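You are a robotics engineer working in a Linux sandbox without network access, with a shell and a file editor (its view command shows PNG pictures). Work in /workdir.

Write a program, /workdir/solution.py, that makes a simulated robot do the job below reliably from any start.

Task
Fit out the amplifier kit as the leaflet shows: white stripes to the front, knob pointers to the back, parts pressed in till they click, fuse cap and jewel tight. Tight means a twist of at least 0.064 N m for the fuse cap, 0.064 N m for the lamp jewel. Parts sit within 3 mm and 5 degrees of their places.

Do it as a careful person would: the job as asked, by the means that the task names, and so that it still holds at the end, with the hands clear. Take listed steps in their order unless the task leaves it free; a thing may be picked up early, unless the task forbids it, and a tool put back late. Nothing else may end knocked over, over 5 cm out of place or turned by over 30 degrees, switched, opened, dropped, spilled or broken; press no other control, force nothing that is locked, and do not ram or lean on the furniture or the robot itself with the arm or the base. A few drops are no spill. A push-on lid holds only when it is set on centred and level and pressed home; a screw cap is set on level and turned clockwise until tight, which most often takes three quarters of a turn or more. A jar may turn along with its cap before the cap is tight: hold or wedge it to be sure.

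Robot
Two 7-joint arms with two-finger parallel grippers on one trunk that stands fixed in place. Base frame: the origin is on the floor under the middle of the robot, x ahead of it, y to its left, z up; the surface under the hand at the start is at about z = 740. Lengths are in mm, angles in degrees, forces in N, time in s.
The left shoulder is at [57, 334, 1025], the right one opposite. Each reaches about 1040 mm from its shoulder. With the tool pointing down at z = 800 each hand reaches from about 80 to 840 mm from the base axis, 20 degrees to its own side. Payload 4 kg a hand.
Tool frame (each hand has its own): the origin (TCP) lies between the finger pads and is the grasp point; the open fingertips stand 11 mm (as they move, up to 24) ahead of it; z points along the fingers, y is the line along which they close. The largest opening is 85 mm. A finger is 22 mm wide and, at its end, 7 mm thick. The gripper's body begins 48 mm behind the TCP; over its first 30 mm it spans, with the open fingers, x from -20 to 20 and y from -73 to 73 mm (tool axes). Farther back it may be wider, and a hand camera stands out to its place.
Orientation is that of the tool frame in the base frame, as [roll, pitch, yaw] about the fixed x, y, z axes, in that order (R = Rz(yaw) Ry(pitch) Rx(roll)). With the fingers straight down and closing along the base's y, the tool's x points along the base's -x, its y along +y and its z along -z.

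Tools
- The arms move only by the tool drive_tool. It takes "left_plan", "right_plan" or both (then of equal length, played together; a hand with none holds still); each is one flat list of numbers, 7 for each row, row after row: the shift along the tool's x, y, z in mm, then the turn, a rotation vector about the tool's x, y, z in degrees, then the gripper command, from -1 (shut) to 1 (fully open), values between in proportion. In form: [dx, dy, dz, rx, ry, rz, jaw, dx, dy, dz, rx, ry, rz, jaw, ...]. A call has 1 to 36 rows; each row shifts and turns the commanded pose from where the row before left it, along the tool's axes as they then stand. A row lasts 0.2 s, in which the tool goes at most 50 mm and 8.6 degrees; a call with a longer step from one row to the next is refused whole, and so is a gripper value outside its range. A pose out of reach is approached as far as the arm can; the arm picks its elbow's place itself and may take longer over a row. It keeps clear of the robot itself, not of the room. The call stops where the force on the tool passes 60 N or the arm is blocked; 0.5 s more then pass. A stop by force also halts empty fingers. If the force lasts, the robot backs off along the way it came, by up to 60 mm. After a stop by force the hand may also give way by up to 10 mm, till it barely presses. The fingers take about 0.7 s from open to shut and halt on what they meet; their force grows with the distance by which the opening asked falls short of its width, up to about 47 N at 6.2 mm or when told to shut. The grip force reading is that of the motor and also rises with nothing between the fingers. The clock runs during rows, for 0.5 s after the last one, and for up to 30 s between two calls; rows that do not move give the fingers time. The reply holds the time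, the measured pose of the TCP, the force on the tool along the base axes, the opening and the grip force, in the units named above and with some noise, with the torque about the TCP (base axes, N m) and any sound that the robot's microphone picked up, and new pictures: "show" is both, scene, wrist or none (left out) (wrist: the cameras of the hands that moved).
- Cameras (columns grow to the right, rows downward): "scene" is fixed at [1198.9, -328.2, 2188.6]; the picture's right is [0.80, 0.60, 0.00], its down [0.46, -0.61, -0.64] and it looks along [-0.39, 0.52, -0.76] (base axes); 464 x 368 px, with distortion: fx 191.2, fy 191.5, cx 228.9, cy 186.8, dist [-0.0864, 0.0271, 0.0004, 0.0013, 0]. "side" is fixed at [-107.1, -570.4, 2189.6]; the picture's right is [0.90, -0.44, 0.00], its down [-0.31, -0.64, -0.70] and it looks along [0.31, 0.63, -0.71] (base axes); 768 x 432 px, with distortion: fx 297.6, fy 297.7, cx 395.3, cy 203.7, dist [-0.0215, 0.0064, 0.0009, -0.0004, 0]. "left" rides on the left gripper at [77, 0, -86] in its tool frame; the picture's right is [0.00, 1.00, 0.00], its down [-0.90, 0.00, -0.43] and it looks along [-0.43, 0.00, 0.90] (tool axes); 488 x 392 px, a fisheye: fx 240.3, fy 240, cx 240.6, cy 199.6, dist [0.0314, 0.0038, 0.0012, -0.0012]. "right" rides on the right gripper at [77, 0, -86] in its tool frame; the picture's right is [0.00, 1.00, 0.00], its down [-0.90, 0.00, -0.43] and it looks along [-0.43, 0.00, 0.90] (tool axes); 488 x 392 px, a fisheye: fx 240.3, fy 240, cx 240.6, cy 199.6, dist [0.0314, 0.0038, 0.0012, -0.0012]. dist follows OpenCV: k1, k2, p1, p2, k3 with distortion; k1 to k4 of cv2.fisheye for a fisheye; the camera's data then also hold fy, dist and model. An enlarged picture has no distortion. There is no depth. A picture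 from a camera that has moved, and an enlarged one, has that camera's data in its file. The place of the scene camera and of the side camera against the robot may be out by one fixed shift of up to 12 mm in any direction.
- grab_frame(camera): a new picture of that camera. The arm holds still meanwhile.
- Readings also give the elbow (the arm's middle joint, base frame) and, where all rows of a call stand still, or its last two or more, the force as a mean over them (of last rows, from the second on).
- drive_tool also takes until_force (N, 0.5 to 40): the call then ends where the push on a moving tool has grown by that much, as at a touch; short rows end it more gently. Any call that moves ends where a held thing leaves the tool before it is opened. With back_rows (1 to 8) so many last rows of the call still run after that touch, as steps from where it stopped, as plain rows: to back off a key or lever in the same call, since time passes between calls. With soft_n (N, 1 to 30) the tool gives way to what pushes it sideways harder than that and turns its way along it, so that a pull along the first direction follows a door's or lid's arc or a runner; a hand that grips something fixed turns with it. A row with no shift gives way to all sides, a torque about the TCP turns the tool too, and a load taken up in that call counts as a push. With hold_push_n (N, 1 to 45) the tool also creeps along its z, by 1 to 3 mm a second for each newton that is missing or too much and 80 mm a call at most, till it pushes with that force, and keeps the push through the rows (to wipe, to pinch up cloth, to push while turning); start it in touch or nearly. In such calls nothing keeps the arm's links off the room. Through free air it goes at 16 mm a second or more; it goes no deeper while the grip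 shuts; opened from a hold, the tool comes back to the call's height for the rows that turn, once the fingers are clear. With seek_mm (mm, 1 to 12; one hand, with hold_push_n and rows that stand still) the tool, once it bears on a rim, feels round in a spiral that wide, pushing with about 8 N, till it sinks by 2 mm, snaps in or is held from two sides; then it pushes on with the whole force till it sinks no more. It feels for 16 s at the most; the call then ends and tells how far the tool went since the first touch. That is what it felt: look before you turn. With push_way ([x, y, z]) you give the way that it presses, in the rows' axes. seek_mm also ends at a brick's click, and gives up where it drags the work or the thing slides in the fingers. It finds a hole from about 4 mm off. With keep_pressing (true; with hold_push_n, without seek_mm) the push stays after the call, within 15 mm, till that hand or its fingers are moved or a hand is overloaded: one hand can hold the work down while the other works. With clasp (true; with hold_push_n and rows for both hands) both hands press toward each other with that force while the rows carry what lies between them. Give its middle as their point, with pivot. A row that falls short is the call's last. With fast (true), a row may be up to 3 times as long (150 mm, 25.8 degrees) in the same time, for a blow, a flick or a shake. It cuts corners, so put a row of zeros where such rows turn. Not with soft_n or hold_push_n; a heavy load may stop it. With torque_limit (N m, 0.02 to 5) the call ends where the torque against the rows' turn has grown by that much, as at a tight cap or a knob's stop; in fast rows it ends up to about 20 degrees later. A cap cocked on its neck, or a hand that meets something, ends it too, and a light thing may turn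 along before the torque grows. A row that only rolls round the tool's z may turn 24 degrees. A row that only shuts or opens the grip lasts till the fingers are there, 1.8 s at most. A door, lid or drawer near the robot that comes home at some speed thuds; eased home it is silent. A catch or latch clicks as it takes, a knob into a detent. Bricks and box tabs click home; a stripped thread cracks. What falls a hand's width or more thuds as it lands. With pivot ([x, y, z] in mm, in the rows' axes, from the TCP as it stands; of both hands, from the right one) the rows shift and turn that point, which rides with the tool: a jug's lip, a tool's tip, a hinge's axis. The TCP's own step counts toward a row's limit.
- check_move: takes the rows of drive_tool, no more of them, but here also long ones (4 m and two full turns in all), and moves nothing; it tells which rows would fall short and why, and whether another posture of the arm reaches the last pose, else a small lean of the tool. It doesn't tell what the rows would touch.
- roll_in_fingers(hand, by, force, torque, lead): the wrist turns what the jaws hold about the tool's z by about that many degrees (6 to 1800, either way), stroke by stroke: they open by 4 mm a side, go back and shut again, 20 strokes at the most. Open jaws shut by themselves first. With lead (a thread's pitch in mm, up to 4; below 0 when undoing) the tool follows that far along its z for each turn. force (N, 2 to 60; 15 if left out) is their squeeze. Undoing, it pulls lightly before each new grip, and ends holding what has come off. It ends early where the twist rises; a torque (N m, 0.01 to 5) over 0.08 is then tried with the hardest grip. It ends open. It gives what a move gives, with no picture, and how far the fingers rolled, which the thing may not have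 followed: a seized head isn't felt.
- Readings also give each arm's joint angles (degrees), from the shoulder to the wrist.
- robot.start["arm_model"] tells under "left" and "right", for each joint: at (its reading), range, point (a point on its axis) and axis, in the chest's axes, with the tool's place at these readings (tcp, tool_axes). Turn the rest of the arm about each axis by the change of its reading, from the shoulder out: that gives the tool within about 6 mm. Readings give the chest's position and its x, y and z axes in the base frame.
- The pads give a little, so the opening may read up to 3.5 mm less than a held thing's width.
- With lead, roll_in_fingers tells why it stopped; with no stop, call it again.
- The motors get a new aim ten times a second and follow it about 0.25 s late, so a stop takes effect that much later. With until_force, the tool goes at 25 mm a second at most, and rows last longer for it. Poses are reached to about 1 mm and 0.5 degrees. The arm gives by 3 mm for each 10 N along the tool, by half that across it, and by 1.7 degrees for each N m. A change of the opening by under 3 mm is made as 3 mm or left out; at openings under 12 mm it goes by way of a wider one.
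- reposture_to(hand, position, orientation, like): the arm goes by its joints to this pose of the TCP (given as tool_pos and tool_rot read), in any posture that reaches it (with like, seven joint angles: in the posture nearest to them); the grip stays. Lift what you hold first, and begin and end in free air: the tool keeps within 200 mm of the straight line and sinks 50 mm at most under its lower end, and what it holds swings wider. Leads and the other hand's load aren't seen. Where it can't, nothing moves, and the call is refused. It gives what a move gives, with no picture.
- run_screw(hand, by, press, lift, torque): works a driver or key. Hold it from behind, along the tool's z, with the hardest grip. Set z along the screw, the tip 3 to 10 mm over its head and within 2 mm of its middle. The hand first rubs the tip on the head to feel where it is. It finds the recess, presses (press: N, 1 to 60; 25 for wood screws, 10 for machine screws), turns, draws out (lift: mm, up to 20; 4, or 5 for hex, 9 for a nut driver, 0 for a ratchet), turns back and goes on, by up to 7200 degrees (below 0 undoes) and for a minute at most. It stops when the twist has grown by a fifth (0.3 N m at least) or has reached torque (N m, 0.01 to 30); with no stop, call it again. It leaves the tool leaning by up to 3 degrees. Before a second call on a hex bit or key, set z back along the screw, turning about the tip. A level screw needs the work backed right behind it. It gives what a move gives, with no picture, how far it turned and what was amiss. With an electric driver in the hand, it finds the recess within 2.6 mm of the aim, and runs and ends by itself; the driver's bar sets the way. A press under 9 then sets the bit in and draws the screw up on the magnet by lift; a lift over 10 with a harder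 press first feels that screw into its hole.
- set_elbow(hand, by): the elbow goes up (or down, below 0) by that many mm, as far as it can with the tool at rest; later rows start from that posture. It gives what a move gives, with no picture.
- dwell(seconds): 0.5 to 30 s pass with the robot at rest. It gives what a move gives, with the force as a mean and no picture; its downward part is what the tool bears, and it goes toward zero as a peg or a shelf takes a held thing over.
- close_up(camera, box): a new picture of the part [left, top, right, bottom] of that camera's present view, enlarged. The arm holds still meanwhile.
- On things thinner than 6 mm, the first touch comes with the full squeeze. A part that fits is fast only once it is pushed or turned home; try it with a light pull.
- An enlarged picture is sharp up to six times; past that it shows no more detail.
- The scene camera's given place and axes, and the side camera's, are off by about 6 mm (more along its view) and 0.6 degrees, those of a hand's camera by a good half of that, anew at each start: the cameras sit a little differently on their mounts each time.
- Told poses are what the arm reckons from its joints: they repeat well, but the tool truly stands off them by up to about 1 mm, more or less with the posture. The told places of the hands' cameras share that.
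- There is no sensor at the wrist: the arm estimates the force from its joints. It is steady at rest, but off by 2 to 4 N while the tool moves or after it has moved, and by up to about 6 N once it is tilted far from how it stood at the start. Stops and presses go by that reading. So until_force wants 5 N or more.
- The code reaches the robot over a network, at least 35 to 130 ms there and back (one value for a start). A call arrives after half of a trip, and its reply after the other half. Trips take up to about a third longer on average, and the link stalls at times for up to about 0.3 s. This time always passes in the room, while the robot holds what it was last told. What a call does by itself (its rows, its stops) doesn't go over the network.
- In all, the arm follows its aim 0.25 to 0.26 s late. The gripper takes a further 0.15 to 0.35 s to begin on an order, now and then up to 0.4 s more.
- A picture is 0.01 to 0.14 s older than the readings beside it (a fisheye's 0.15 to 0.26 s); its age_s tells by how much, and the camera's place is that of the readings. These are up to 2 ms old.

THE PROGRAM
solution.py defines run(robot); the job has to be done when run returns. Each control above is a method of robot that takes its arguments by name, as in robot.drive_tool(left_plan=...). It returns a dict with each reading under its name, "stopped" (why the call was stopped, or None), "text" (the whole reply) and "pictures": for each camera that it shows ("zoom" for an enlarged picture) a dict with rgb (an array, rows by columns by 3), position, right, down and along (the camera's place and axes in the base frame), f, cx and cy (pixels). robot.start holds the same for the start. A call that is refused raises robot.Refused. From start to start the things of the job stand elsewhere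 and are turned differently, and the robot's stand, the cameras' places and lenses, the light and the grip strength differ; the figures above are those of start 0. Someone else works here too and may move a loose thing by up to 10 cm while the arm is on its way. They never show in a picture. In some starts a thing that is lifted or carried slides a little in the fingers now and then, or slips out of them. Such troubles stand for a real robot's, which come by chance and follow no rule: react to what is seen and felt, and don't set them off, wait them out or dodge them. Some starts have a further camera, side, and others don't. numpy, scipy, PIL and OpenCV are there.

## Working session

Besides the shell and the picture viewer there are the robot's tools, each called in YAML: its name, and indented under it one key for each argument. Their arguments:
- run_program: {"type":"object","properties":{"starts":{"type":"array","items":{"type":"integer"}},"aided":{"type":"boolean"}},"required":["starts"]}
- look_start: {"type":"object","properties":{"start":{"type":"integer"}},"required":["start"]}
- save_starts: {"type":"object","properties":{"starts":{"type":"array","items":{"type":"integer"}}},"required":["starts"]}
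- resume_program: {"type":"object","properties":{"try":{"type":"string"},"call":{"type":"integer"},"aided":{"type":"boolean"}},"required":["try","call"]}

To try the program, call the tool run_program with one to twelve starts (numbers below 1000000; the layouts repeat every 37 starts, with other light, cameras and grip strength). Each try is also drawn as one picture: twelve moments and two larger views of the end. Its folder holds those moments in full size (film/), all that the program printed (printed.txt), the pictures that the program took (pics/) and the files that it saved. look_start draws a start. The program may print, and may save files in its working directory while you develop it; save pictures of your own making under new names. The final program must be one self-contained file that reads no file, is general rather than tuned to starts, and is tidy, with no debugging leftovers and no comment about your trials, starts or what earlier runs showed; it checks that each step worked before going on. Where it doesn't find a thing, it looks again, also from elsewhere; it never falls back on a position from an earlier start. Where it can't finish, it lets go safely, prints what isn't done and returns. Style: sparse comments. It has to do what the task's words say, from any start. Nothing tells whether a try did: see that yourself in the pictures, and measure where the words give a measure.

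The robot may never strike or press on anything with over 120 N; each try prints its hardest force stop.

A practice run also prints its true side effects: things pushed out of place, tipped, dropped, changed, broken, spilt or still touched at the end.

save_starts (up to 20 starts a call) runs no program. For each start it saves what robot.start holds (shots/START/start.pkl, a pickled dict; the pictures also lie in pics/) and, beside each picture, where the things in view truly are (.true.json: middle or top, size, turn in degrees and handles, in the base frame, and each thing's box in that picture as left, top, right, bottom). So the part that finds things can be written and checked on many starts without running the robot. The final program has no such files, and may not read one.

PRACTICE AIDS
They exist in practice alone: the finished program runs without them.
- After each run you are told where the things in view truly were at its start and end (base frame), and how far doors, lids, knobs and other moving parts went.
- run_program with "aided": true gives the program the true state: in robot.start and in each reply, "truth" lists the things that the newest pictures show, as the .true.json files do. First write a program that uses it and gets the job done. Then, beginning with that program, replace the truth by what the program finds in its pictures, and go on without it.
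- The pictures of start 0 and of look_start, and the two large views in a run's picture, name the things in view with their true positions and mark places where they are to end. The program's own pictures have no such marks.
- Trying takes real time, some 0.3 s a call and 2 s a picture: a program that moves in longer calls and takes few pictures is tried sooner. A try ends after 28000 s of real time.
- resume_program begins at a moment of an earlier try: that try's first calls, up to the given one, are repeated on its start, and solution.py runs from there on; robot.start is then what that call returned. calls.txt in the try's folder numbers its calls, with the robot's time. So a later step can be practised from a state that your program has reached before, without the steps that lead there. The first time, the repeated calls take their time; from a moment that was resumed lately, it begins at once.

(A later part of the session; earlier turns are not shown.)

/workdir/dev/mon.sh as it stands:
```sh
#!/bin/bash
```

```bash
cd /workdir && cat dev/h_log.py dev/h_resume.py dev/x_a.py dev/ev.py dev/mon.sh dev/laysum.sh; ls; ls runs 2>/dev/null | tail -30; nproc; free -g
```

```text
import pickle, time, traceback, functools, resource
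np.set_printoptions(precision=2, suppress=True, linewidth=250)
NM={'rectifier valve':'rectifier','output valve':'output','plug-in capacitor':'capacitor','preamp valve':'preamp','valve shield':'shield','mains fuse':'fuse','control knob':'knob','fuse cap':'cap','lamp jewel':'jewel'}
class D: calls=0; truth=[]; job=None; f=None; ev=None; t=0; t0=time.time(); views=[]
def L(*a):
    if D.f is None: D.f=open('log.txt','w')
    print(f'{D.calls:4d} {D.t:6.1f}',*a,file=D.f,flush=True)
def EV(kind,**k):
    if D.ev is None: D.ev=open('events.pkl','wb')
    pickle.dump(dict(kind=kind,call=D.calls,truth=D.truth,**k),D.ev); D.ev.flush()
def ppack(p): return None if p is None else (p.name,p.foot,p.axis,p.mark,p.home,p.fast,p.score,p.failures)
def bpack(b): return dict(parts=[ppack(p) for p in b.parts],frames=[f and (f.origin,f.yaw) for f in (b.chassis,b.block,b.tray,b.stand)],back=b.back)
class Proxy:
    def __init__(s,r): s.r=r; s.start=r.start; s.Refused=r.Refused
    def __getattr__(s,n):
        def call(**k):
            D.calls+=1; r=getattr(s.r,n)(**k); D.t=r.get('t',D.t)
            if n=='close_up': D.truth=r.get('truth',[])
            if 'crack' in str(r.get('heard')) or 'thud' in str(r.get('heard')): L('!!!!',r.get('heard'))
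            if n=='reposture_to': L('   reposture',k['hand'],np.array(k['position']))
            if n=='drive_tool' and (r['stopped'] or r.get('heard') or 'hold_push_n' in k):
                h='left' if 'left_plan' in k else 'right'
                L('   drive',*[f'{a[:5]}={b}' for a,b in k.items() if 'plan' not in a and a!='push_way'],np.array(r[h+'_tool_pos']),'F',np.array(r[h+'_wrist_force']),'w',r[h+'_grip_width'],r.get('heard') or '',(r['stopped'] or '').split(': ')[-1][:45])
            return r
        return call
def near(p):
    c=[(np.linalg.norm(np.array(t['centre'])-p.middle),i) for i,t in enumerate(D.truth) if NM.get(t['name'])==p.name]
    return D.truth[min(c)[1]] if c and min(c)[0]<25 else None
def vs(p,R=np.eye(3)):
    t=near(p)
    if not t: return 'no truth'
    m='' if p.mark is None or not p.kind.keyed or not p.upright else f" dyaw {wrap(bearing(p.mark)-t['yaw']+90):.0f}"
    return f"err {np.round((p.middle-t['centre'])@R,1)} tilt {t['tilt']}/{np.degrees(np.arccos(np.clip(p.axis[2],-1,1))):.0f}{m}"
def after(cls,name):
    def deco(g):
        f=getattr(cls,name)
        @functools.wraps(f)
        def w(*a,**k):
            n=len(D.views); r=f(*a,**k); g(r,D.views[n:],*a,**k); return r
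        setattr(cls,name,w)
    return deco
_shoot=Hand.shoot
def shoot(self,box):
    v=_shoot(self,box); D.views.append(dict(call=D.calls,hand=self.index,fix=self.camera.fix.copy(),cast=self.camera.cast.copy(),p=self.p,R=self.R,w=self.width)); return v
Hand.shoot=shoot
def log(self,*a): L(*a)
Job.log=log
def before(cls,name):
    def deco(g):
        f=getattr(cls,name)
        @functools.wraps(f)
        def w(*a,**k):
            g(*a,**k); return f(*a,**k)
        setattr(cls,name,w)
    return deco
def state(st,*a): EV('state',misses=[h.misses for h in st.hands],astray=st.astray,**bpack(st.bench))
for n in ('fetch','inspect','fasten','screw'): before(Job,n)(state)
@after(Station,'survey')
def _(r,V,st):
    b=st.bench; L('survey',*[f'{f.origin[:2].round()}{f.yaw:.0f}' for f in (b.chassis,b.block,b.tray)],'missing',b.missing(),' '.join(f"{p.name[:3]}{'' if p.upright else '_L'}:{p.score:.2f}" for p in b.parts),'back',round(b.back),round(time.time()-D.t0))
    EV('survey',views=V,fixes=[(h.camera.fix,h.camera.cast) for h in st.hands],**bpack(b))
@after(Station,'examine')
def _(r,V,st,p): L(' examine',p.name,f'{p.score:.2f}->{r.score:.2f}',r.middle.round(1),r.axis,vs(r)); EV('examine',views=V,guess=ppack(p),part=ppack(r),score=r.score)
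@before(Station,'search')
def _(st,views,*a): EV('search',views=D.views[-len(views):],args=a,**bpack(st.bench)); L(' search',st.bench.missing(),len(views))
@after(Station,'find_mark')
def _(r,V,st,p): L(' mark',p.name,p.home and p.home[1:],len(V),vs(p),'' if p.mark is None or not p.home else f'wanted {st.turn_wanted(p):.1f}'); EV('mark',views=V,part=ppack(p))
@after(Station,'check_chassis')
def _(r,V,st): L(' chassis',st.bench.chassis)
def leg(st,l):
    L('DRAG' if l.dragged else 'LEG',l.part.name,l.part.middle.round(),'LR'[l.hand],l.hold[:3],'spin',l.spin,f'cost {l.cost:.0f}',l.goal.home or f'stop {l.goal.foot.round()} {l.goal.axis}',round(time.time()-D.t0)); EV('leg',part=ppack(l.part),goal=ppack(l.goal),**bpack(st.bench))
before(Job,'carry')(leg); before(Job,'drag')(leg)
@before(Job,'fasten')
def _(st,p): L('FASTEN',p.home,p.fast)
@before(Job,'screw')
def _(st,p): L('SCREW',p.home)
_rf=Job.reach_for
def rf(st,h,p,hold,spin):
    global fitted
    f0=fitted
    def f(part,views,*a):
        fit=f0(part,views,*a); L('  reach',part.name,f'{fit.score:.2f}','moved',np.round(fit.middle-part.middle,1),vs(fit)); EV('reach',views=D.views[-1:],part=ppack(part),fit=ppack(fit),score=fit.score); return fit
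    fitted=f
    try: return _rf(st,h,p,hold,spin)
    finally: fitted=f0
Job.reach_for=rf
@after(Job,'take')
def _(r,V,st,h,p,*a): L('  took w',h.width)
_ch=Job.check_hold
def ch(st,h):
    was=replace(h.held); n=len(D.views); _ch(st,h)
    if len(D.views)>n: L('  hold w',h.width,'was',vs(was.moved(h.p,h.R),h.R),'| turned',round(wrap(bearing(h.carried.mark)-bearing(was.moved(h.p,h.R).mark)),1)); EV('hold',views=D.views[-1:],held=ppack(was),now=ppack(h.held))
Job.check_hold=ch
_aim=Job.aim
def aim(st,h,g):
    n=len(h.misses); r=_aim(st,h,g); L('  aim',(r.foot-g.foot)[:2],'fresh',len(h.misses)-n,vs(h.carried,h.R)); EV('aim',views=D.views[-1:],goal=ppack(g),held=ppack(h.held)); return r
Job.aim=aim
_si=Job.set_in
def si(st,h,g,*a):
    was=replace(h.held); r=_si(st,h,g,*a); L('  set_in',r,'off',(was.moved(h.p,h.R).foot-g.foot).round(1)); return r
Job.set_in=si
def caught(self):
    across, ends, F = self.R[:, 1], [], []
    for step in (4, -8, 4):
        self.drive([np.r_[step * ACROSS, 0, 0, 0]], 2)
        ends.append(self.p @ across); F.append(self.reading('wrist_force')@across)
    L('  probe',round(ends[0]-ends[1],1),np.array(F))
    return ends[0] - ends[1] < 5
Hand.is_caught=caught
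@before(Job,'recover')
def _(st): L('RECOVER')
_print=print
def print(*a,**k):
    if 'file' not in k: L('SAID',*a)
    _print(*a,**k)
@after(Job,'fit')
def _(r,V,st,place): L('DONE' if r else 'FAILED',place)
_run=run
def run(robot):
    try: _run(Proxy(robot))
    except BaseException: L(traceback.format_exc()); _print(traceback.format_exc()[-200:])
    L('end',round(time.time()-D.t0),'cpu',round(time.process_time()),'MB',resource.getrusage(resource.RUSAGE_SELF).ru_maxrss//1000)

def restore(job, run, call):
    """Restores the job from the last snapshot at or before that call."""
    evs=[]
    with open(f'/workdir/runs/{run}/events.pkl','rb') as f:
        while True:
            try: evs.append(pickle.load(f))
            except Exception: break
    s=[e for e in evs if e['kind']=='survey'][0]
    for h,(fix,cast) in zip(job.hands,s['fixes']): h.camera.fix,h.camera.cast=fix,cast
    e=[e for e in evs if e['kind']=='state' and e['call']<=call][-1]; b=job.bench
    b.chassis,b.block,b.tray,b.stand=[f and Frame(*f) for f in e['frames']]; b.back=e['back']; b.parts=[Part(*p) for p in e['parts']]
    for h,m in zip(job.hands,e['misses']): h.misses=m
    job.astray=e['astray']; D.calls=call+3
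    EV('survey',views=[],fixes=s['fixes'],**bpack(b))
def resume(run_name, call, places=None):
    global run, PLACES
    Job.survey=lambda job: restore(job,run_name,call)
    if places:
        fit=Job.fit
        Job.fit=lambda job,place: fit(job,place) if places(place) else True
    inner=run
    class Start:
        def __init__(s,r):
            s.r=r; s.start=dict(r.dwell(seconds=0.5)); s.start['pictures']={n: r.grab_frame(camera=n)['pictures'][n] for n in ('left','right')}
        def __getattr__(s,n): return getattr(s.r,n)
    run=lambda robot: inner(Start(robot))
def run(robot):
    job=Job(Proxy(robot)); h=job.hands[0]; rng=np.random.default_rng(1)
    h.reposture(np.array([600.,150,1050]),attitude(60,np.zeros(3))); h.drive([],3); cmd=[h.p,h.R]; E={}
    def to(p,R,stride=45,still=2,tag='',**k):
        h.drive(h.rows([(p,R)],stride,start=tuple(cmd)),still,**k); cmd[:]=p,R
        E.setdefault(tag,[]).append(np.r_[h.p-p,Rotation.from_matrix(h.R@R.T).as_rotvec(degrees=True)])
    for k in range(10):
        p=np.array([580.,150,1020])+rng.normal(size=3)*30; R=attitude(60+rng.normal()*15,rng.normal(size=3)*[5,5,0])
        to(p,R,tag='long'); to(p,R,still=6,tag='wait')
        p=p+rng.normal(size=3)*[1,1,0]; to(p,R,tag='small')
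        to(p-30*UP,R,tag='down 30'); to(p-60*UP,R,tag='down slow',until_force=8);to(p-70*UP,R,2.5,tag='down 10',until_force=8)
        p=p-70*UP
        for a in (3,2,1): 
            h.drive([np.r_[a,a,a,0,0,0],np.r_[-a,-a,-a,0,0,0]*2,np.r_[a,a,a,0,0,0]],0)
        to(p,R,tag='dither')
    for t,e in E.items(): L(t,'mean',np.mean(e,0),'sd',np.std(e,0))
    L(np.array(E['down slow'])[:,:3].T)
import sys, json, pickle, glob, time
sys.path.insert(0,'/workdir/dev')
from mont import *
from main import *
from draw import draw
from tr import *
from PIL import Image
np.set_printoptions(precision=2,suppress=True,linewidth=200)
def events(run):
    d=glob.glob(f'/workdir/runs/{run}')[0]; out=[]
    with open(d+'/events.pkl','rb') as f:
        while True:
            try: e=pickle.load(f)
            except Exception: break
            e['dir']=d; out.append(e)
    return out
@lru_cache(None)
def picmap(d):
    calls=[int(l.split()[0]) for l in open(d+'/calls.txt') if 'close_up' in l]
    pics=sorted(int(f.split('/')[-1].split('_')[0]) for f in glob.glob(d+'/pics/*_zoom.json'))
    return dict(zip(calls,pics))
def view(e,v=-1):
    if isinstance(v,int): v=e['views'][v]
    b=f"{e['dir']}/pics/{picmap(e['dir'])[v['call']]:03d}_zoom"
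    j=json.load(open(b+'.json')); pic={k:(np.array(x) if isinstance(x,list) else x) for k,x in j.items()}
    pic['rgb']=np.array(Image.open(b+'.png').convert('RGB'))
    c=Camera(); c.fix=v['fix']; c.cast=v['cast']
    w=View(pic,c); w.p,w.R,w.w,w.hand,w.call=v['p'],v['R'],v['w'],v['hand'],v['call']
    return w
def views(e): return [view(e,v) for v in e['views']]
def part(t): return Part(*t)
def bench(e):
    b=Bench(); b.chassis,b.block,b.tray,b.stand=[f and Frame(*f) for f in e['frames']]; b.back=e['back']; b.parts=[Part(*p) for p in e['parts']]
    return b
#!/bin/bash
(python lay.py $(seq 0 18) > /tmp/l1.txt &  python lay.py $(seq 19 36) > /tmp/l2.txt; wait); cat /tmp/l1.txt /tmp/l2.txt | python -c "
import sys,re
for l in sys.stdin:
    w=l.split(); x=[x for x in w[1:] if re.search(r'FAIL|none|_|=|!|\((1\d\d|[7-9]\d)\)',x)]
    if x: print(w[0],*x,w[-1])"
dev
pics
runs
shots
solution.py
src
start0
024_start3
024_start4
024_start7
025_start1
025_start16
025_start30
026_start0
026_start16
026_start18
026_start22
026_start23
026_start3
026_start30
026_start4
026_start6
026_start7
027_start0
028_start0
029_start0
030_start18
030_start22
030_start25
030_start30
030_start31
030_start4
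030_start6
030_start7
031_start18
032_start18
033_start18
2
               total        used        free      shared  buff/cache   available
Mem:               3           0           3           0           0           3
Swap:              0           0           0
```

```bash
cd /workdir/runs && for d in 030_start*; do grep -B3 -A4 "seek_" $d/log.txt | grep -v "aim\|hold w" | cut -c1-170 | head -40 | sed "s/^/${d#030_start} /"; done | head -150
```

```text
18  187  314.5    drive until=8 [643.1  73.1 881.3] F [ 0.  -0.2  0.5] w 42.0  the force on the tool changed by as much as w
18  190  318.2   probe 8.0 [-0.35  0.87 -0.24]
18  191  324.0    drive hold_=10 seek_=3 [640.4  74.2 870.4] F [0.9 0.  1. ] w 42.0  it sank and bears again, or is held from two 
18  192  326.2    drive hold_=4 [640.4  74.2 870.2] F [0.6 0.  3.2] w 42.0  
18  192  326.2   set_in True off [-3.7  1.6  2.3]
18  195  329.9    drive hold_=25 [642.1  74.  867.7] F [-1.3  1.5 23.6] w 42.0 snap 
18 --
18 1690 2742.6   took w 26.8
18 1701 2761.0    drive until=8 [594.7 367.4 811. ] F [ 2.9 -3.9  1.3] w 26.8  the force on the tool changed by as much as w
18 1704 2764.7   probe 7.2 [-5.11 -1.72 -3.82]
18 1705 2769.6    drive hold_=10 seek_=3 [597.3 367.4 800.9] F [ 2.8 -3.5  0.4] w 26.8  it sank and bears again, or is held from two 
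18 1706 2771.9    drive hold_=4 [597.3 367.5 800.9] F [ 2.1 -4.1  3.4] w 26.8  
18 1706 2771.9   set_in True off [2.4 0.7 0.1]
18 1740 2818.5  mark preamp None 5 err [-2.1  1.5  0.5] tilt 0/0 dyaw -0 
18 1740 2818.5 LEG preamp [594. 348. 782.] L [ 0.  9. 50.] spin 0.0 cost 2 ('preamp', 90, -4) 2666
18 --
18 2118 3477.4    drive until=8 [424.5 234.8 829.6] F [ 1.4 -1.3 -0.1] w 23.6  the force on the tool changed by as much as w
18 2121 3481.1   probe 6.7 [0.67 4.83 0.02]
18 2122 3490.6    drive hold_=10 seek_=3 [426.2 233.7 824.9] F [-0.5 -0.3 -0.7] w 23.6  it sank and bears again, or is held from two 
18 2123 3492.8    drive hold_=4 [426.1 233.8 824.8] F [-1.8 -2.7  4.4] w 23.6  
18 2123 3492.8   set_in True off [ 1.7 -0.6 -0.1]
18 2125 3496.3 SCREW ('jewel', 162, -70)
18 2133 3513.1   reach jewel 0.78 moved [ 0.1 -0.5  0. ] no truth
18 --
18 2329 3814.9    drive until=8 [554.7 212.6 839.6] F [-0.4 -0.6  0.3] w 19.6  the force on the tool changed by as much as w
18 2332 3818.6   probe 8.4 [ 1.48 -0.24  0.48]
18 2333 3833.0    drive hold_=10 seek_=3 [556.3 211.  829.3] F [0.5 0.5 1.9] w 19.6  it sank and bears again, or is held from two 
18 2334 3835.2    drive hold_=4 [556.3 211.2 829.3] F [0.5 0.2 4.1] w 19.6  
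18 2334 3835.2   set_in True off [ 1.9 -0.4  1.3]
18 2336 3837.7    drive hold_=25 [556.2 211.3 829. ] F [-6.4 -8.2 25.5] w 19.6  
22  804 1343.4    drive until=8 [587.1 171.  855.9] F [0.8 0.  0.9] w 6.1  the force on the tool changed by as much as w
22  807 1347.0   probe 8.3 [-0.99 -0.01 -0.8 ]
22  808 1354.6    drive hold_=10 seek_=3 [591.3 169.7 839.6] F [0.2 0.  0.9] w 6.1  it sank and bears again, or is held from two 
22  809 1356.9    drive hold_=4 [591.5 169.8 839.6] F [-0.1 -0.7  3.4] w 6.1  
22  812 1360.4   probe 1.6 [-4.97  5.39  0.57]
22  812 1360.4   set_in True off [4.4 0.1 0.2]
22  814 1363.2 DONE ('fuse', -162, -70)
22 --
22  874 1469.9    drive until=8 [591.9 171.5 848.4] F [-1.3  0.2  1.4] w 22.3  the force on the tool changed by as much as w
22  877 1473.4   probe 7.2 [-0.33 -0.05 -0.05]
22  878 1486.4    drive hold_=10 seek_=3 [591.3 171.6 835.5] F [-1.2 -1.   2.8] w 22.3  it sank and bears again, or is held from two 
22  879 1488.6    drive hold_=4 [591.3 171.5 835.6] F [-1.6 -0.1  4.6] w 22.3  
22  879 1488.6   set_in True off [ 0.2 -0.   0.2]
22  881 1491.5 SCREW ('cap', -162, -70)
22  888 1503.9   reach cap 0.86 moved [0.4 0.2 0. ] no truth
22 --
22 1143 1901.6    drive until=8 [617.   42.  838.2] F [-0.8 -1.8  0.5] w 19.7  the force on the tool changed by as much as w
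22 1146 1905.2   probe 8.0 [-0.41  0.07 -0.75]
22 1147 1908.9    drive hold_=10 seek_=3 [616.6  41.  827.8] F [ 0.7 -0.7  0.3] w 19.7  it sank and bears again, or is held from two 
22 1148 1911.1    drive hold_=4 [616.6  41.2 827.7] F [ 0.  -1.1  3.4] w 19.7  
22 1148 1911.1   set_in True off [-0.6 -0.1  1.3]
22 1150 1913.4    drive hold_=25 [616.4  41.3 827.5] F [-6.5 -6.3 24.7] w 19.7  
25  623 1040.1    drive until=8 [566.3  11.1 877.5] F [ 0.8 -2.2 -0.3] w 36.9  the force on the tool changed by as much as w
25  626 1043.9   probe 5.2 [-4.51  1.75 -2.63]
25  627 1050.1    drive hold_=10 seek_=3 [564.2  12.9 864.3] F [ 1.8 -1.8  3. ] w 36.9  it sank and bears again, or is held from two 
25  628 1052.4    drive hold_=4 [564.1  12.8 864.3] F [ 1.6 -1.4  2.6] w 36.9  
25  628 1052.4   set_in True off [-2.7  1.2  1.7]
25  629 1054.6    drive hold_=25 [564.3  13.3 863.6] F [-1.8 -5.6 24.4] w 36.9  
25  630 1056.9    drive hold_=35 [565.   11.8 861.9] F [ -4.5 -10.   34.2] w 36.9 snap 
25 --
25  708 1212.8    drive until=8 [ 547.2 -167.7  877.2] F [ 1.5 -2.2 -0.4] w 36.5  the force on the tool changed by as much as w
25  711 1216.6   probe 5.3 [-3.72  3.84 -0.1 ]
25  712 1226.1    drive hold_=10 seek_=3 [ 544.4 -168.3  864.6] F [ 3.8 -1.5  0.9] w 36.5  it sank and bears again, or is held from two 
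25  713 1228.3    drive hold_=4 [ 544.5 -168.2  864.6] F [ 3.  -1.8  3.9] w 36.5  
25  713 1228.3   set_in True off [-1.   0.7  1.8]
25  714 1230.6    drive hold_=25 [ 545.2 -167.7  864. ] F [ 0.  -2.7 25. ] w 36.5  
25  715 1232.8    drive hold_=35 [ 545.7 -167.3  859.7] F [-0.4 -3.8 33.9] w 35.9 snap 
25 --
25  770 1333.0    drive until=8 [507.9  89.3 848.2] F [ 1.  -1.   1.4] w 22.8  the force on the tool changed by as much as w
25  773 1336.8   probe 8.1 [-1.11 -2.   -2.29]
25  774 1342.8    drive hold_=10 seek_=3 [506.   90.1 835.7] F [ 4.5 -3.   0.5] w 22.8  it sank and bears again, or is held from two 
25  775 1345.1    drive hold_=4 [506.   90.1 835.6] F [ 3.1 -3.9  4.8] w 22.8  
25  775 1345.1   set_in True off [-1.7  0.2  0.5]
25  777 1348.5 SCREW ('cap', -162, -70)
25  789 1371.5   reach cap 1.04 moved [0.3 0.1 0. ] no truth
25 --
25  891 1568.7    drive until=8 [ 475.  -232.9  829.4] F [ 3.  -2.1  0.9] w 23.9  the force on the tool changed by as much as w
25  894 1572.7   probe 7.2 [-1.54  1.17 -0.75]
25  895 1580.3    drive hold_=10 seek_=3 [ 473.3 -231.8  824.7] F [ 1.3 -3.   0.2] w 23.9  it sank and bears again, or is held from two 
25  896 1582.5    drive hold_=4 [ 473.3 -231.8  824.7] F [ 0.6 -3.4  4.6] w 23.9  
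25  896 1582.5   set_in True off [-1.5  1.   0.6]
25  898 1586.1 SCREW ('jewel', 162, -70)
25  901 1591.6   reach jewel 0.82 moved [0.3 0.8 0. ] no truth
25 --
25 1013 1744.1    drive until=8 [504.4  17.8 838.2] F [ 2.1 -2.9 -0.4] w 19.6  the force on the tool changed by as much as w
25 1016 1747.9   probe 7.7 [-3.26 -2.56 -1.92]
25 1017 1756.2    drive hold_=10 seek_=3 [503.6  17.4 828.1] F [ 1.4 -2.7  0.1] w 19.6  it sank and bears again, or is held from two 
25 1018 1758.4    drive hold_=4 [503.8  17.8 827.9] F [ 1.1 -3.2  4.4] w 19.6  
25 1018 1758.4   set_in True off [0.  0.8 1.6]
25 1021 1762.2    drive hold_=25 [503.6  17.9 826.5] F [-2.9 -9.2 25.5] w 19.6 snap 
30  678 1031.9    drive until=8 [511.7  22.7 878.2] F [0.  0.7 0.9] w 36.7  the force on the tool changed by as much as w
30  681 1035.4   probe 5.1 [-4.85  2.18  1.56]
30  682 1043.8    drive hold_=10 seek_=3 [509.4  19.7 864.7] F [1.  2.  1.6] w 36.7  it sank and bears again, or is held from two 
30  683 1046.0    drive hold_=4 [509.5  19.8 864.6] F [0.8 1.5 3.6] w 36.7  
30  683 1046.0   set_in True off [-0.6 -0.3  1.9]
30  684 1048.2    drive hold_=25 [509.8  21.2 862.7] F [-1.1  0.4 25.1] w 36.7 snap 
30  685 1050.4    drive hold_=5 [509.9  21.2 862.3] F [3.  5.5 6.5] w 36.4  
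30 --
30 1077 1697.0    drive until=8 [453.9  84.8 838.1] F [ 0.7 -0.1  1.3] w 19.6  the force on the tool changed by as much as w
30 1080 1700.5   probe 7.9 [ 0.24 -0.25  1.93]
30 1081 1703.0    drive hold_=10 seek_=3 [452.7  84.3 827.6] F [-0.1  0.8  1.5] w 19.3  it sank and bears again, or is held from two 
30 1082 1705.1    drive hold_=4 [452.7  84.4 827.5] F [-0.2  0.5  3.3] w 19.3  
30 1082 1705.1   set_in True off [-0.2  0.1  1.5]
30 1085 1708.6    drive hold_=25 [452.5  84.4 827.1] F [-4.  -6.2 25.3] w 19.3  
31  873 1427.8    drive until=8 [494.4 232.7 856.7] F [ 2.7 -0.7  1.7] w 6.1  the force on the tool changed by as much as w
31  876 1431.6   probe 7.8 [-1.49 -0.84 -0.84]
31  877 1436.0    drive hold_=10 seek_=3 [494.7 234.2 840.6] F [ 2.7 -0.8  2.1] w 6.1  it sank and bears again, or is held from two 
31  878 1438.2    drive hold_=4 [494.7 234.3 840.6] F [ 3.  -0.8  4.4] w 6.1  
31  881 1441.7   probe 1.9 [-5.49  3.65 -1.11]
31  881 1441.7   set_in True off [ 0.8  0.7 -0.1]
31  883 1444.6 DONE ('fuse', -162, -70)
31 --
31 1028 1707.4    drive until=8 [549.5 -84.7 829.3] F [1.3 0.1 2.4] w 23.9  the force on the tool changed by as much as w
31 1031 1711.7   probe 6.7 [-0.15  4.53 -0.51]
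31 1032 1722.8    drive hold_=10 seek_=3 [546.8 -83.5 824.3] F [ 0.9 -1.7  1.7] w 23.9  it sank and bears again, or is held from two 
31 1033 1725.0    drive hold_=4 [546.8 -83.6 824.3] F [ 0.6 -1.3  3.9] w 23.9  
31 1033 1725.0   set_in True off [-2.5  1.6 -0.1]
31 1035 1727.9 SCREW ('jewel', 162, -70)
31 1044 1746.7   reach jewel 1.05 moved [0.1 0.3 0. ] no truth
31 --
31 1199 1952.3    drive until=8 [524.2 104.4 838.1] F [0.6 0.5 1.2] w 19.2  the force on the tool changed by as much as w
31 1202 1955.9   probe 8.0 [-1.79  1.06 -0.15]
31 1203 1959.0    drive hold_=10 seek_=3 [524.5 106.1 827.3] F [0.8 0.8 2. ] w 19.2  it sank and bears again, or is held from two 
31 1204 1961.2    drive hold_=4 [524.7 106.3 827.3] F [0.6 0.1 5.1] w 19.2  
31 1204 1961.2   set_in True off [0.4 1.2 1.6]
31 1207 1964.7    drive hold_=25 [524.4 106.7 826.9] F [-4.6 -6.3 24.4] w 19.2  
31 --
31 1241 2023.3    drive until=8 [533.6  45.9 838.6] F [ 1.3 -0.8  2.9] w 19.6  the force on the tool changed by as much as w
31 1244 2026.8   probe 7.6 [-1.49  1.16 -1.17]
31 1245 2033.8    drive hold_=10 seek_=3 [531.6  47.5 828.4] F [ 2.1 -0.6  1.6] w 19.6  it sank and bears again, or is held from two 
31 1246 2035.9    drive hold_=4 [531.9  47.5 828.3] F [ 2.  -1.1  4.2] w 19.6  
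31 1246 2035.9   set_in True off [-1.4  1.4  1.6]
31 1248 2038.2    drive hold_=25 [532.   47.5 827.9] F [-3.8 -6.7 24.2] w 19.6  
31 --
31 1281 2084.1    drive until=8 [542.3 -14.3 839.3] F [ 2.2 -0.6  1.4] w 19.2  the force on the tool changed by as much as w
31 1284 2087.7   probe 7.8 [-0.27  2.91  1.3 ]
31 1285 2100.0    drive hold_=10 seek_=3 [539.8 -13.6 828.7] F [ 1.7 -1.7  2.7] w 19.2  it sank and bears again, or is held from two 
31 1286 2102.2    drive hold_=4 [540.1 -13.5 828.7] F [ 1.  -2.1  5.4] w 19.2  
31 1286 2102.2   set_in True off [-1.2  1.   1.7]
31 1289 2105.7    drive hold_=25 [540.3 -13.6 828.3] F [-4.9 -6.2 24.2] w 19.2  
4  558  921.1   took w 26.8
4  569  942.0    drive until=8 [547.2 216.2 823.2] F [ 1.2 -0.1  0.2] w 26.8  the force on the tool changed by as much as w
4  572  945.7   probe 7.6 [-1.87 -0.81 -0.91]
4  573  950.5    drive hold_=10 seek_=3 [550.4 217.9 812.6] F [0.8 1.2 2.1] w 26.8  it sank and bears again, or is held from two 
4  574  952.7    drive hold_=4 [550.4 217.9 812.6] F [1.1 1.  2.1] w 26.8  
4  574  952.7   set_in True off [1.7 0.8 2.9]
4  598  988.1  mark preamp None 4 err [-1.  -0.8  0.5] tilt 0/0 dyaw -2 
4  598  988.1 LEG preamp [542. 198. 781.] L [ 0.  9. 50.] spin 0.0 cost 2 ('preamp', 90, -4) 1062
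4 --
4 2798 4738.0    drive until=8 [450.1  89.6 864.1] F [-2.1 -1.6  0.5] w 22.8  the force on the tool changed by as much as w
```

```bash
cd /workdir/runs && grep -h "seek_" 0[23]*/log.txt | sed 's/.*w [0-9.]* //' | sort | uniq -c | sort -rn | head -20
```

```text
     80  it sank and bears again, or is held from two 
     55  
     10 (right hand): it sank and bears again, or is held from two sides; the com
      2 (left hand): it sank and bears again, or is held from two sides; the comm
```

```bash
cd /workdir/runs && grep -c "seek_" 030*/log.txt; for d in 030_start4 030_start6 030_start7; do grep -B2 -A3 "seek_" $d/log.txt | grep -v "aim\|hold w\|hold_=4" | cut -c1-120 | awk '{$2="";print}' | head -60 | sed "s/^/${d#030_start} /"; done | grep -v "^.* --" | head -110; grep -h -i "seek" 030_start22/calls.txt | head -2 | cut -c1-600
```

```text
030_start18/log.txt:4
030_start22/log.txt:3
030_start25/log.txt:5
030_start30/log.txt:2
030_start31/log.txt:5
030_start4/log.txt:3
030_start6/log.txt:27
030_start7/log.txt:3
4 569  drive until=8 [547.2 216.2 823.2] F [ 1.2 -0.1 0.2] w 26.8 the force on the tool changed by as much as
4 572  probe 7.6 [-1.87 -0.81 -0.91]
4 573  drive hold_=10 seek_=3 [550.4 217.9 812.6] F [0.8 1.2 2.1] w 26.8 it sank and bears again, or is held fr
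4 574  set_in True off [1.7 0.8 2.9]
4 598  mark preamp None 4 err [-1. -0.8 0.5] tilt 0/0 dyaw -2
4 2799  drive until=8 [450.5 90. 864.1] F [-3.4 -1.7 0.3] w 22.8 the force on the tool changed by as much as
4 2802  probe 7.8 [-1.51 -1.24 -2.35]
4 2803  drive hold_=10 seek_=3 [451. 93.1 848.4] F [-0.2 -2.4 0. ] w 22.8 it sank and bears again, or is held
4 2804  set_in True off [ 2.1 3.6 13.5]
4 2806  SCREW ('cap', -162, -70)
4 4792  drive until=8 [ 441.3 -162.4 838.6] F [-1.4 -2.4 1.5] w 19.2 the force on the tool changed by as much
4 4795  probe 7.8 [-0.09 -0.38 -3.06]
4 4796  drive hold_=10 seek_=3 [ 442.5 -162.3 828.2] F [-2. 1. 1.5] w 19.2 it sank and bears again, or is h
4 4797  set_in True off [1.9 0.2 1.5]
6 349  drive until=8 [676.4 292.2 833.6] F [-0.7 -3.2 3.5] w 36.7 the force on the tool changed by as much as
6 352  probe 8.3 [-0.6 0.69 -1.31]
6 353  drive hold_=10 seek_=3 [676.8 296.2 833.5] F [-4.8 -3.8 10.7] w 36.4
6 357  probe 6.9 [0.5 3.49 0.4 ]
6 357  set_in False off [ 1.4 4. 13.8]
6 365  drive until=8 [676.3 293.4 833.5] F [-1.1 -3.1 2.9] w 36.4 the force on the tool changed by as much as
6 368  probe 7.9 [0.71 1.9 0.21]
6 369  drive hold_=10 seek_=6 [675.1 286.7 833.6] F [ 2.4 -2.2 9.3] w 36.4
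6 373  probe 6.0 [-1.21 2.19 -1.58]
6 373  set_in False off [-2.9 -7.8 13.8]
6 381  drive until=8 [676.9 293.5 833.6] F [-0.7 -5. 2. ] w 36.4 the force on the tool changed by as much as
6 384  probe 7.4 [ 0.49 -0.11 0.79]
6 385  drive hold_=10 seek_=10 [675.4 287.7 833.6] F [ 2.4 -4. 9.1] w 36.4
6 389  probe 5.9 [-1.11 2.58 -0.71]
6 389  set_in False off [-2.5 -5.7 13.9]
6 455  drive until=8 [676.7 294.1 837.3] F [-0.7 -2.7 1. ] w 36.4 the force on the tool changed by as much as
6 458  probe 8.5 [-0.87 1.31 -0.28]
6 459  drive hold_=10 seek_=3 [675.4 296.9 837.4] F [-2.1 -5.2 11.1] w 36.4
6 463  probe 7.4 [-2.59 0.71 -2.49]
6 463  set_in False off [-2.1 5.8 17.6]
6 471  drive until=8 [676.2 293.6 837.4] F [-0.5 -2.3 1.8] w 36.4 the force on the tool changed by as much as
6 474  probe 7.6 [-0.62 -0.93 -0.62]
6 475  drive hold_=10 seek_=6 [682. 293. 837.4] F [-1.9 1.1 7.9] w 36.4
6 479  probe 7.5 [-1.9 1.29 -2. ]
6 479  set_in False off [ 2.9 -2.3 17.5]
6 487  drive until=8 [677.1 293.5 837.4] F [-0.8 -2.5 2.1] w 36.4 the force on the tool changed by as much as
6 490  probe 8.3 [-1. 0.6 -1. ]
6 491  drive hold_=10 seek_=10 [676.5 286.5 837.1] F [ 2.9 -3. 8.3] w 36.4
6 495  probe 6.4 [-2.58 0.51 -1.78]
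6 495  set_in False off [-3.5 -5.9 17.4]
6 555  drive until=8 [551.7 225.6 840.3] F [-2.6 -1.6 -0.6] w 36.4 the force on the tool changed by as much as
6 558  probe 7.3 [-2.63 0.55 0.08]
6 559  drive hold_=10 seek_=3 [551.5 230.4 839.9] F [-3.6 -3.7 5.5] w 36.4
6 563  probe 5.8 [-4.09 0.22 -2.02]
6 563  set_in False off [ 0.3 6.6 12.6]
6 568  drive until=8 [551.8 225.9 840.4] F [-0.6 -0.1 1. ] w 36.4 the force on the tool changed by as much as
6 571  probe 7.6 [-0.73 -0.19 0.13]
6 572  drive hold_=10 seek_=6 [551. 219.8 840.2] F [0.8 1.3 7. ] w 36.4
6 576  probe 5.8 [-3.89 1.48 -4.42]
6 576  set_in False off [-4. -5.1 12.6]
6 584  drive until=8 [550.9 225.5 840.2] F [-0.5 -2. 0.8] w 36.4 the force on the tool changed by as much as
6 587  probe 8.1 [-2.31 -0.34 0.17]
6 588  drive hold_=10 seek_=10 [550. 219.5 840.1] F [ 3. -1.7 6. ] w 36.4
6 592  probe 5.6 [-3.24 1.55 -2.95]
6 592  set_in False off [-4.6 -4.5 12.6]
6 658  drive until=8 [550.4 227.3 838.6] F [-1. -1.4 0.8] w 36.7 the force on the tool changed by as much as
6 661  probe 8.5 [-0.17 1.25 1.18]
6 662  drive hold_=10 seek_=3 [548.1 226.5 838.4] F [-1.5 -4.2 7.7] w 36.7
6 666  probe 6.1 [-0.03 1.97 -0.14]
6 666  set_in False off [-1. 0.2 13. ]
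6 674  drive until=8 [550.1 227. 838.6] F [-1.9 -0.7 0.6] w 36.7 the force on the tool changed by as much as
6 677  probe 8.0 [1.37 0.82 2.92]
6 678  drive hold_=10 seek_=6 [548.9 220.6 838.6] F [ 1.7 -2. 6.9] w 36.4
6 682  probe 6.3 [-2.24 2.58 -0.65]
6 682  set_in False off [-3.3 -7.2 13. ]
6 689  drive until=8 [550. 227.4 838.6] F [-2.3 -1.4 -0.1] w 36.4 the force on the tool changed by as much as
6 692  probe 7.4 [-0.14 1.5 0.73]
7 823  drive until=8 [599.8 -85.6 877.9] F [-1.1 -1.5 1. ] w 36.0 the force on the tool changed by as much as
7 826  probe 5.2 [-1.72 2.62 -0.63]
7 827  drive hold_=10 seek_=3 [597.1 -86.1 864.5] F [-1.5 -1.8 0.7] w 36.0 it sank and bears again, or is held
7 828  set_in True off [-0.4 -0.2 1.7]
7 829  drive hold_=25 [598.1 -85.5 863.8] F [-7.3 -5.7 25.1] w 36.0
7 1349  drive until=8 [683.8 -74.4 838.1] F [-1. -1.3 1.4] w 19.2 the force on the tool changed by as much as
7 1352  probe 8.0 [-0.3 -0.02 -0.17]
7 1353  drive hold_=10 seek_=3 [685.5 -74.2 827.7] F [-0.1 -2. 1.8] w 19.2 it sank and bears again, or is held
7 1354  set_in True off [2.1 0.9 1.5]
7 1391  drive until=8 [636.5 -37.8 837.9] F [-1.6 -2.2 0.8] w 19.5 the force on the tool changed by as much as
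7 1394  probe 8.1 [-0.22 -0.19 0.58]
7 1395  drive hold_=10 seek_=3 [638. -37.1 827.3] F [-1.5 -2.4 1.1] w 19.5 it sank and bears again, or is held
7 1396  set_in True off [1.6 0.8 1.4]
```

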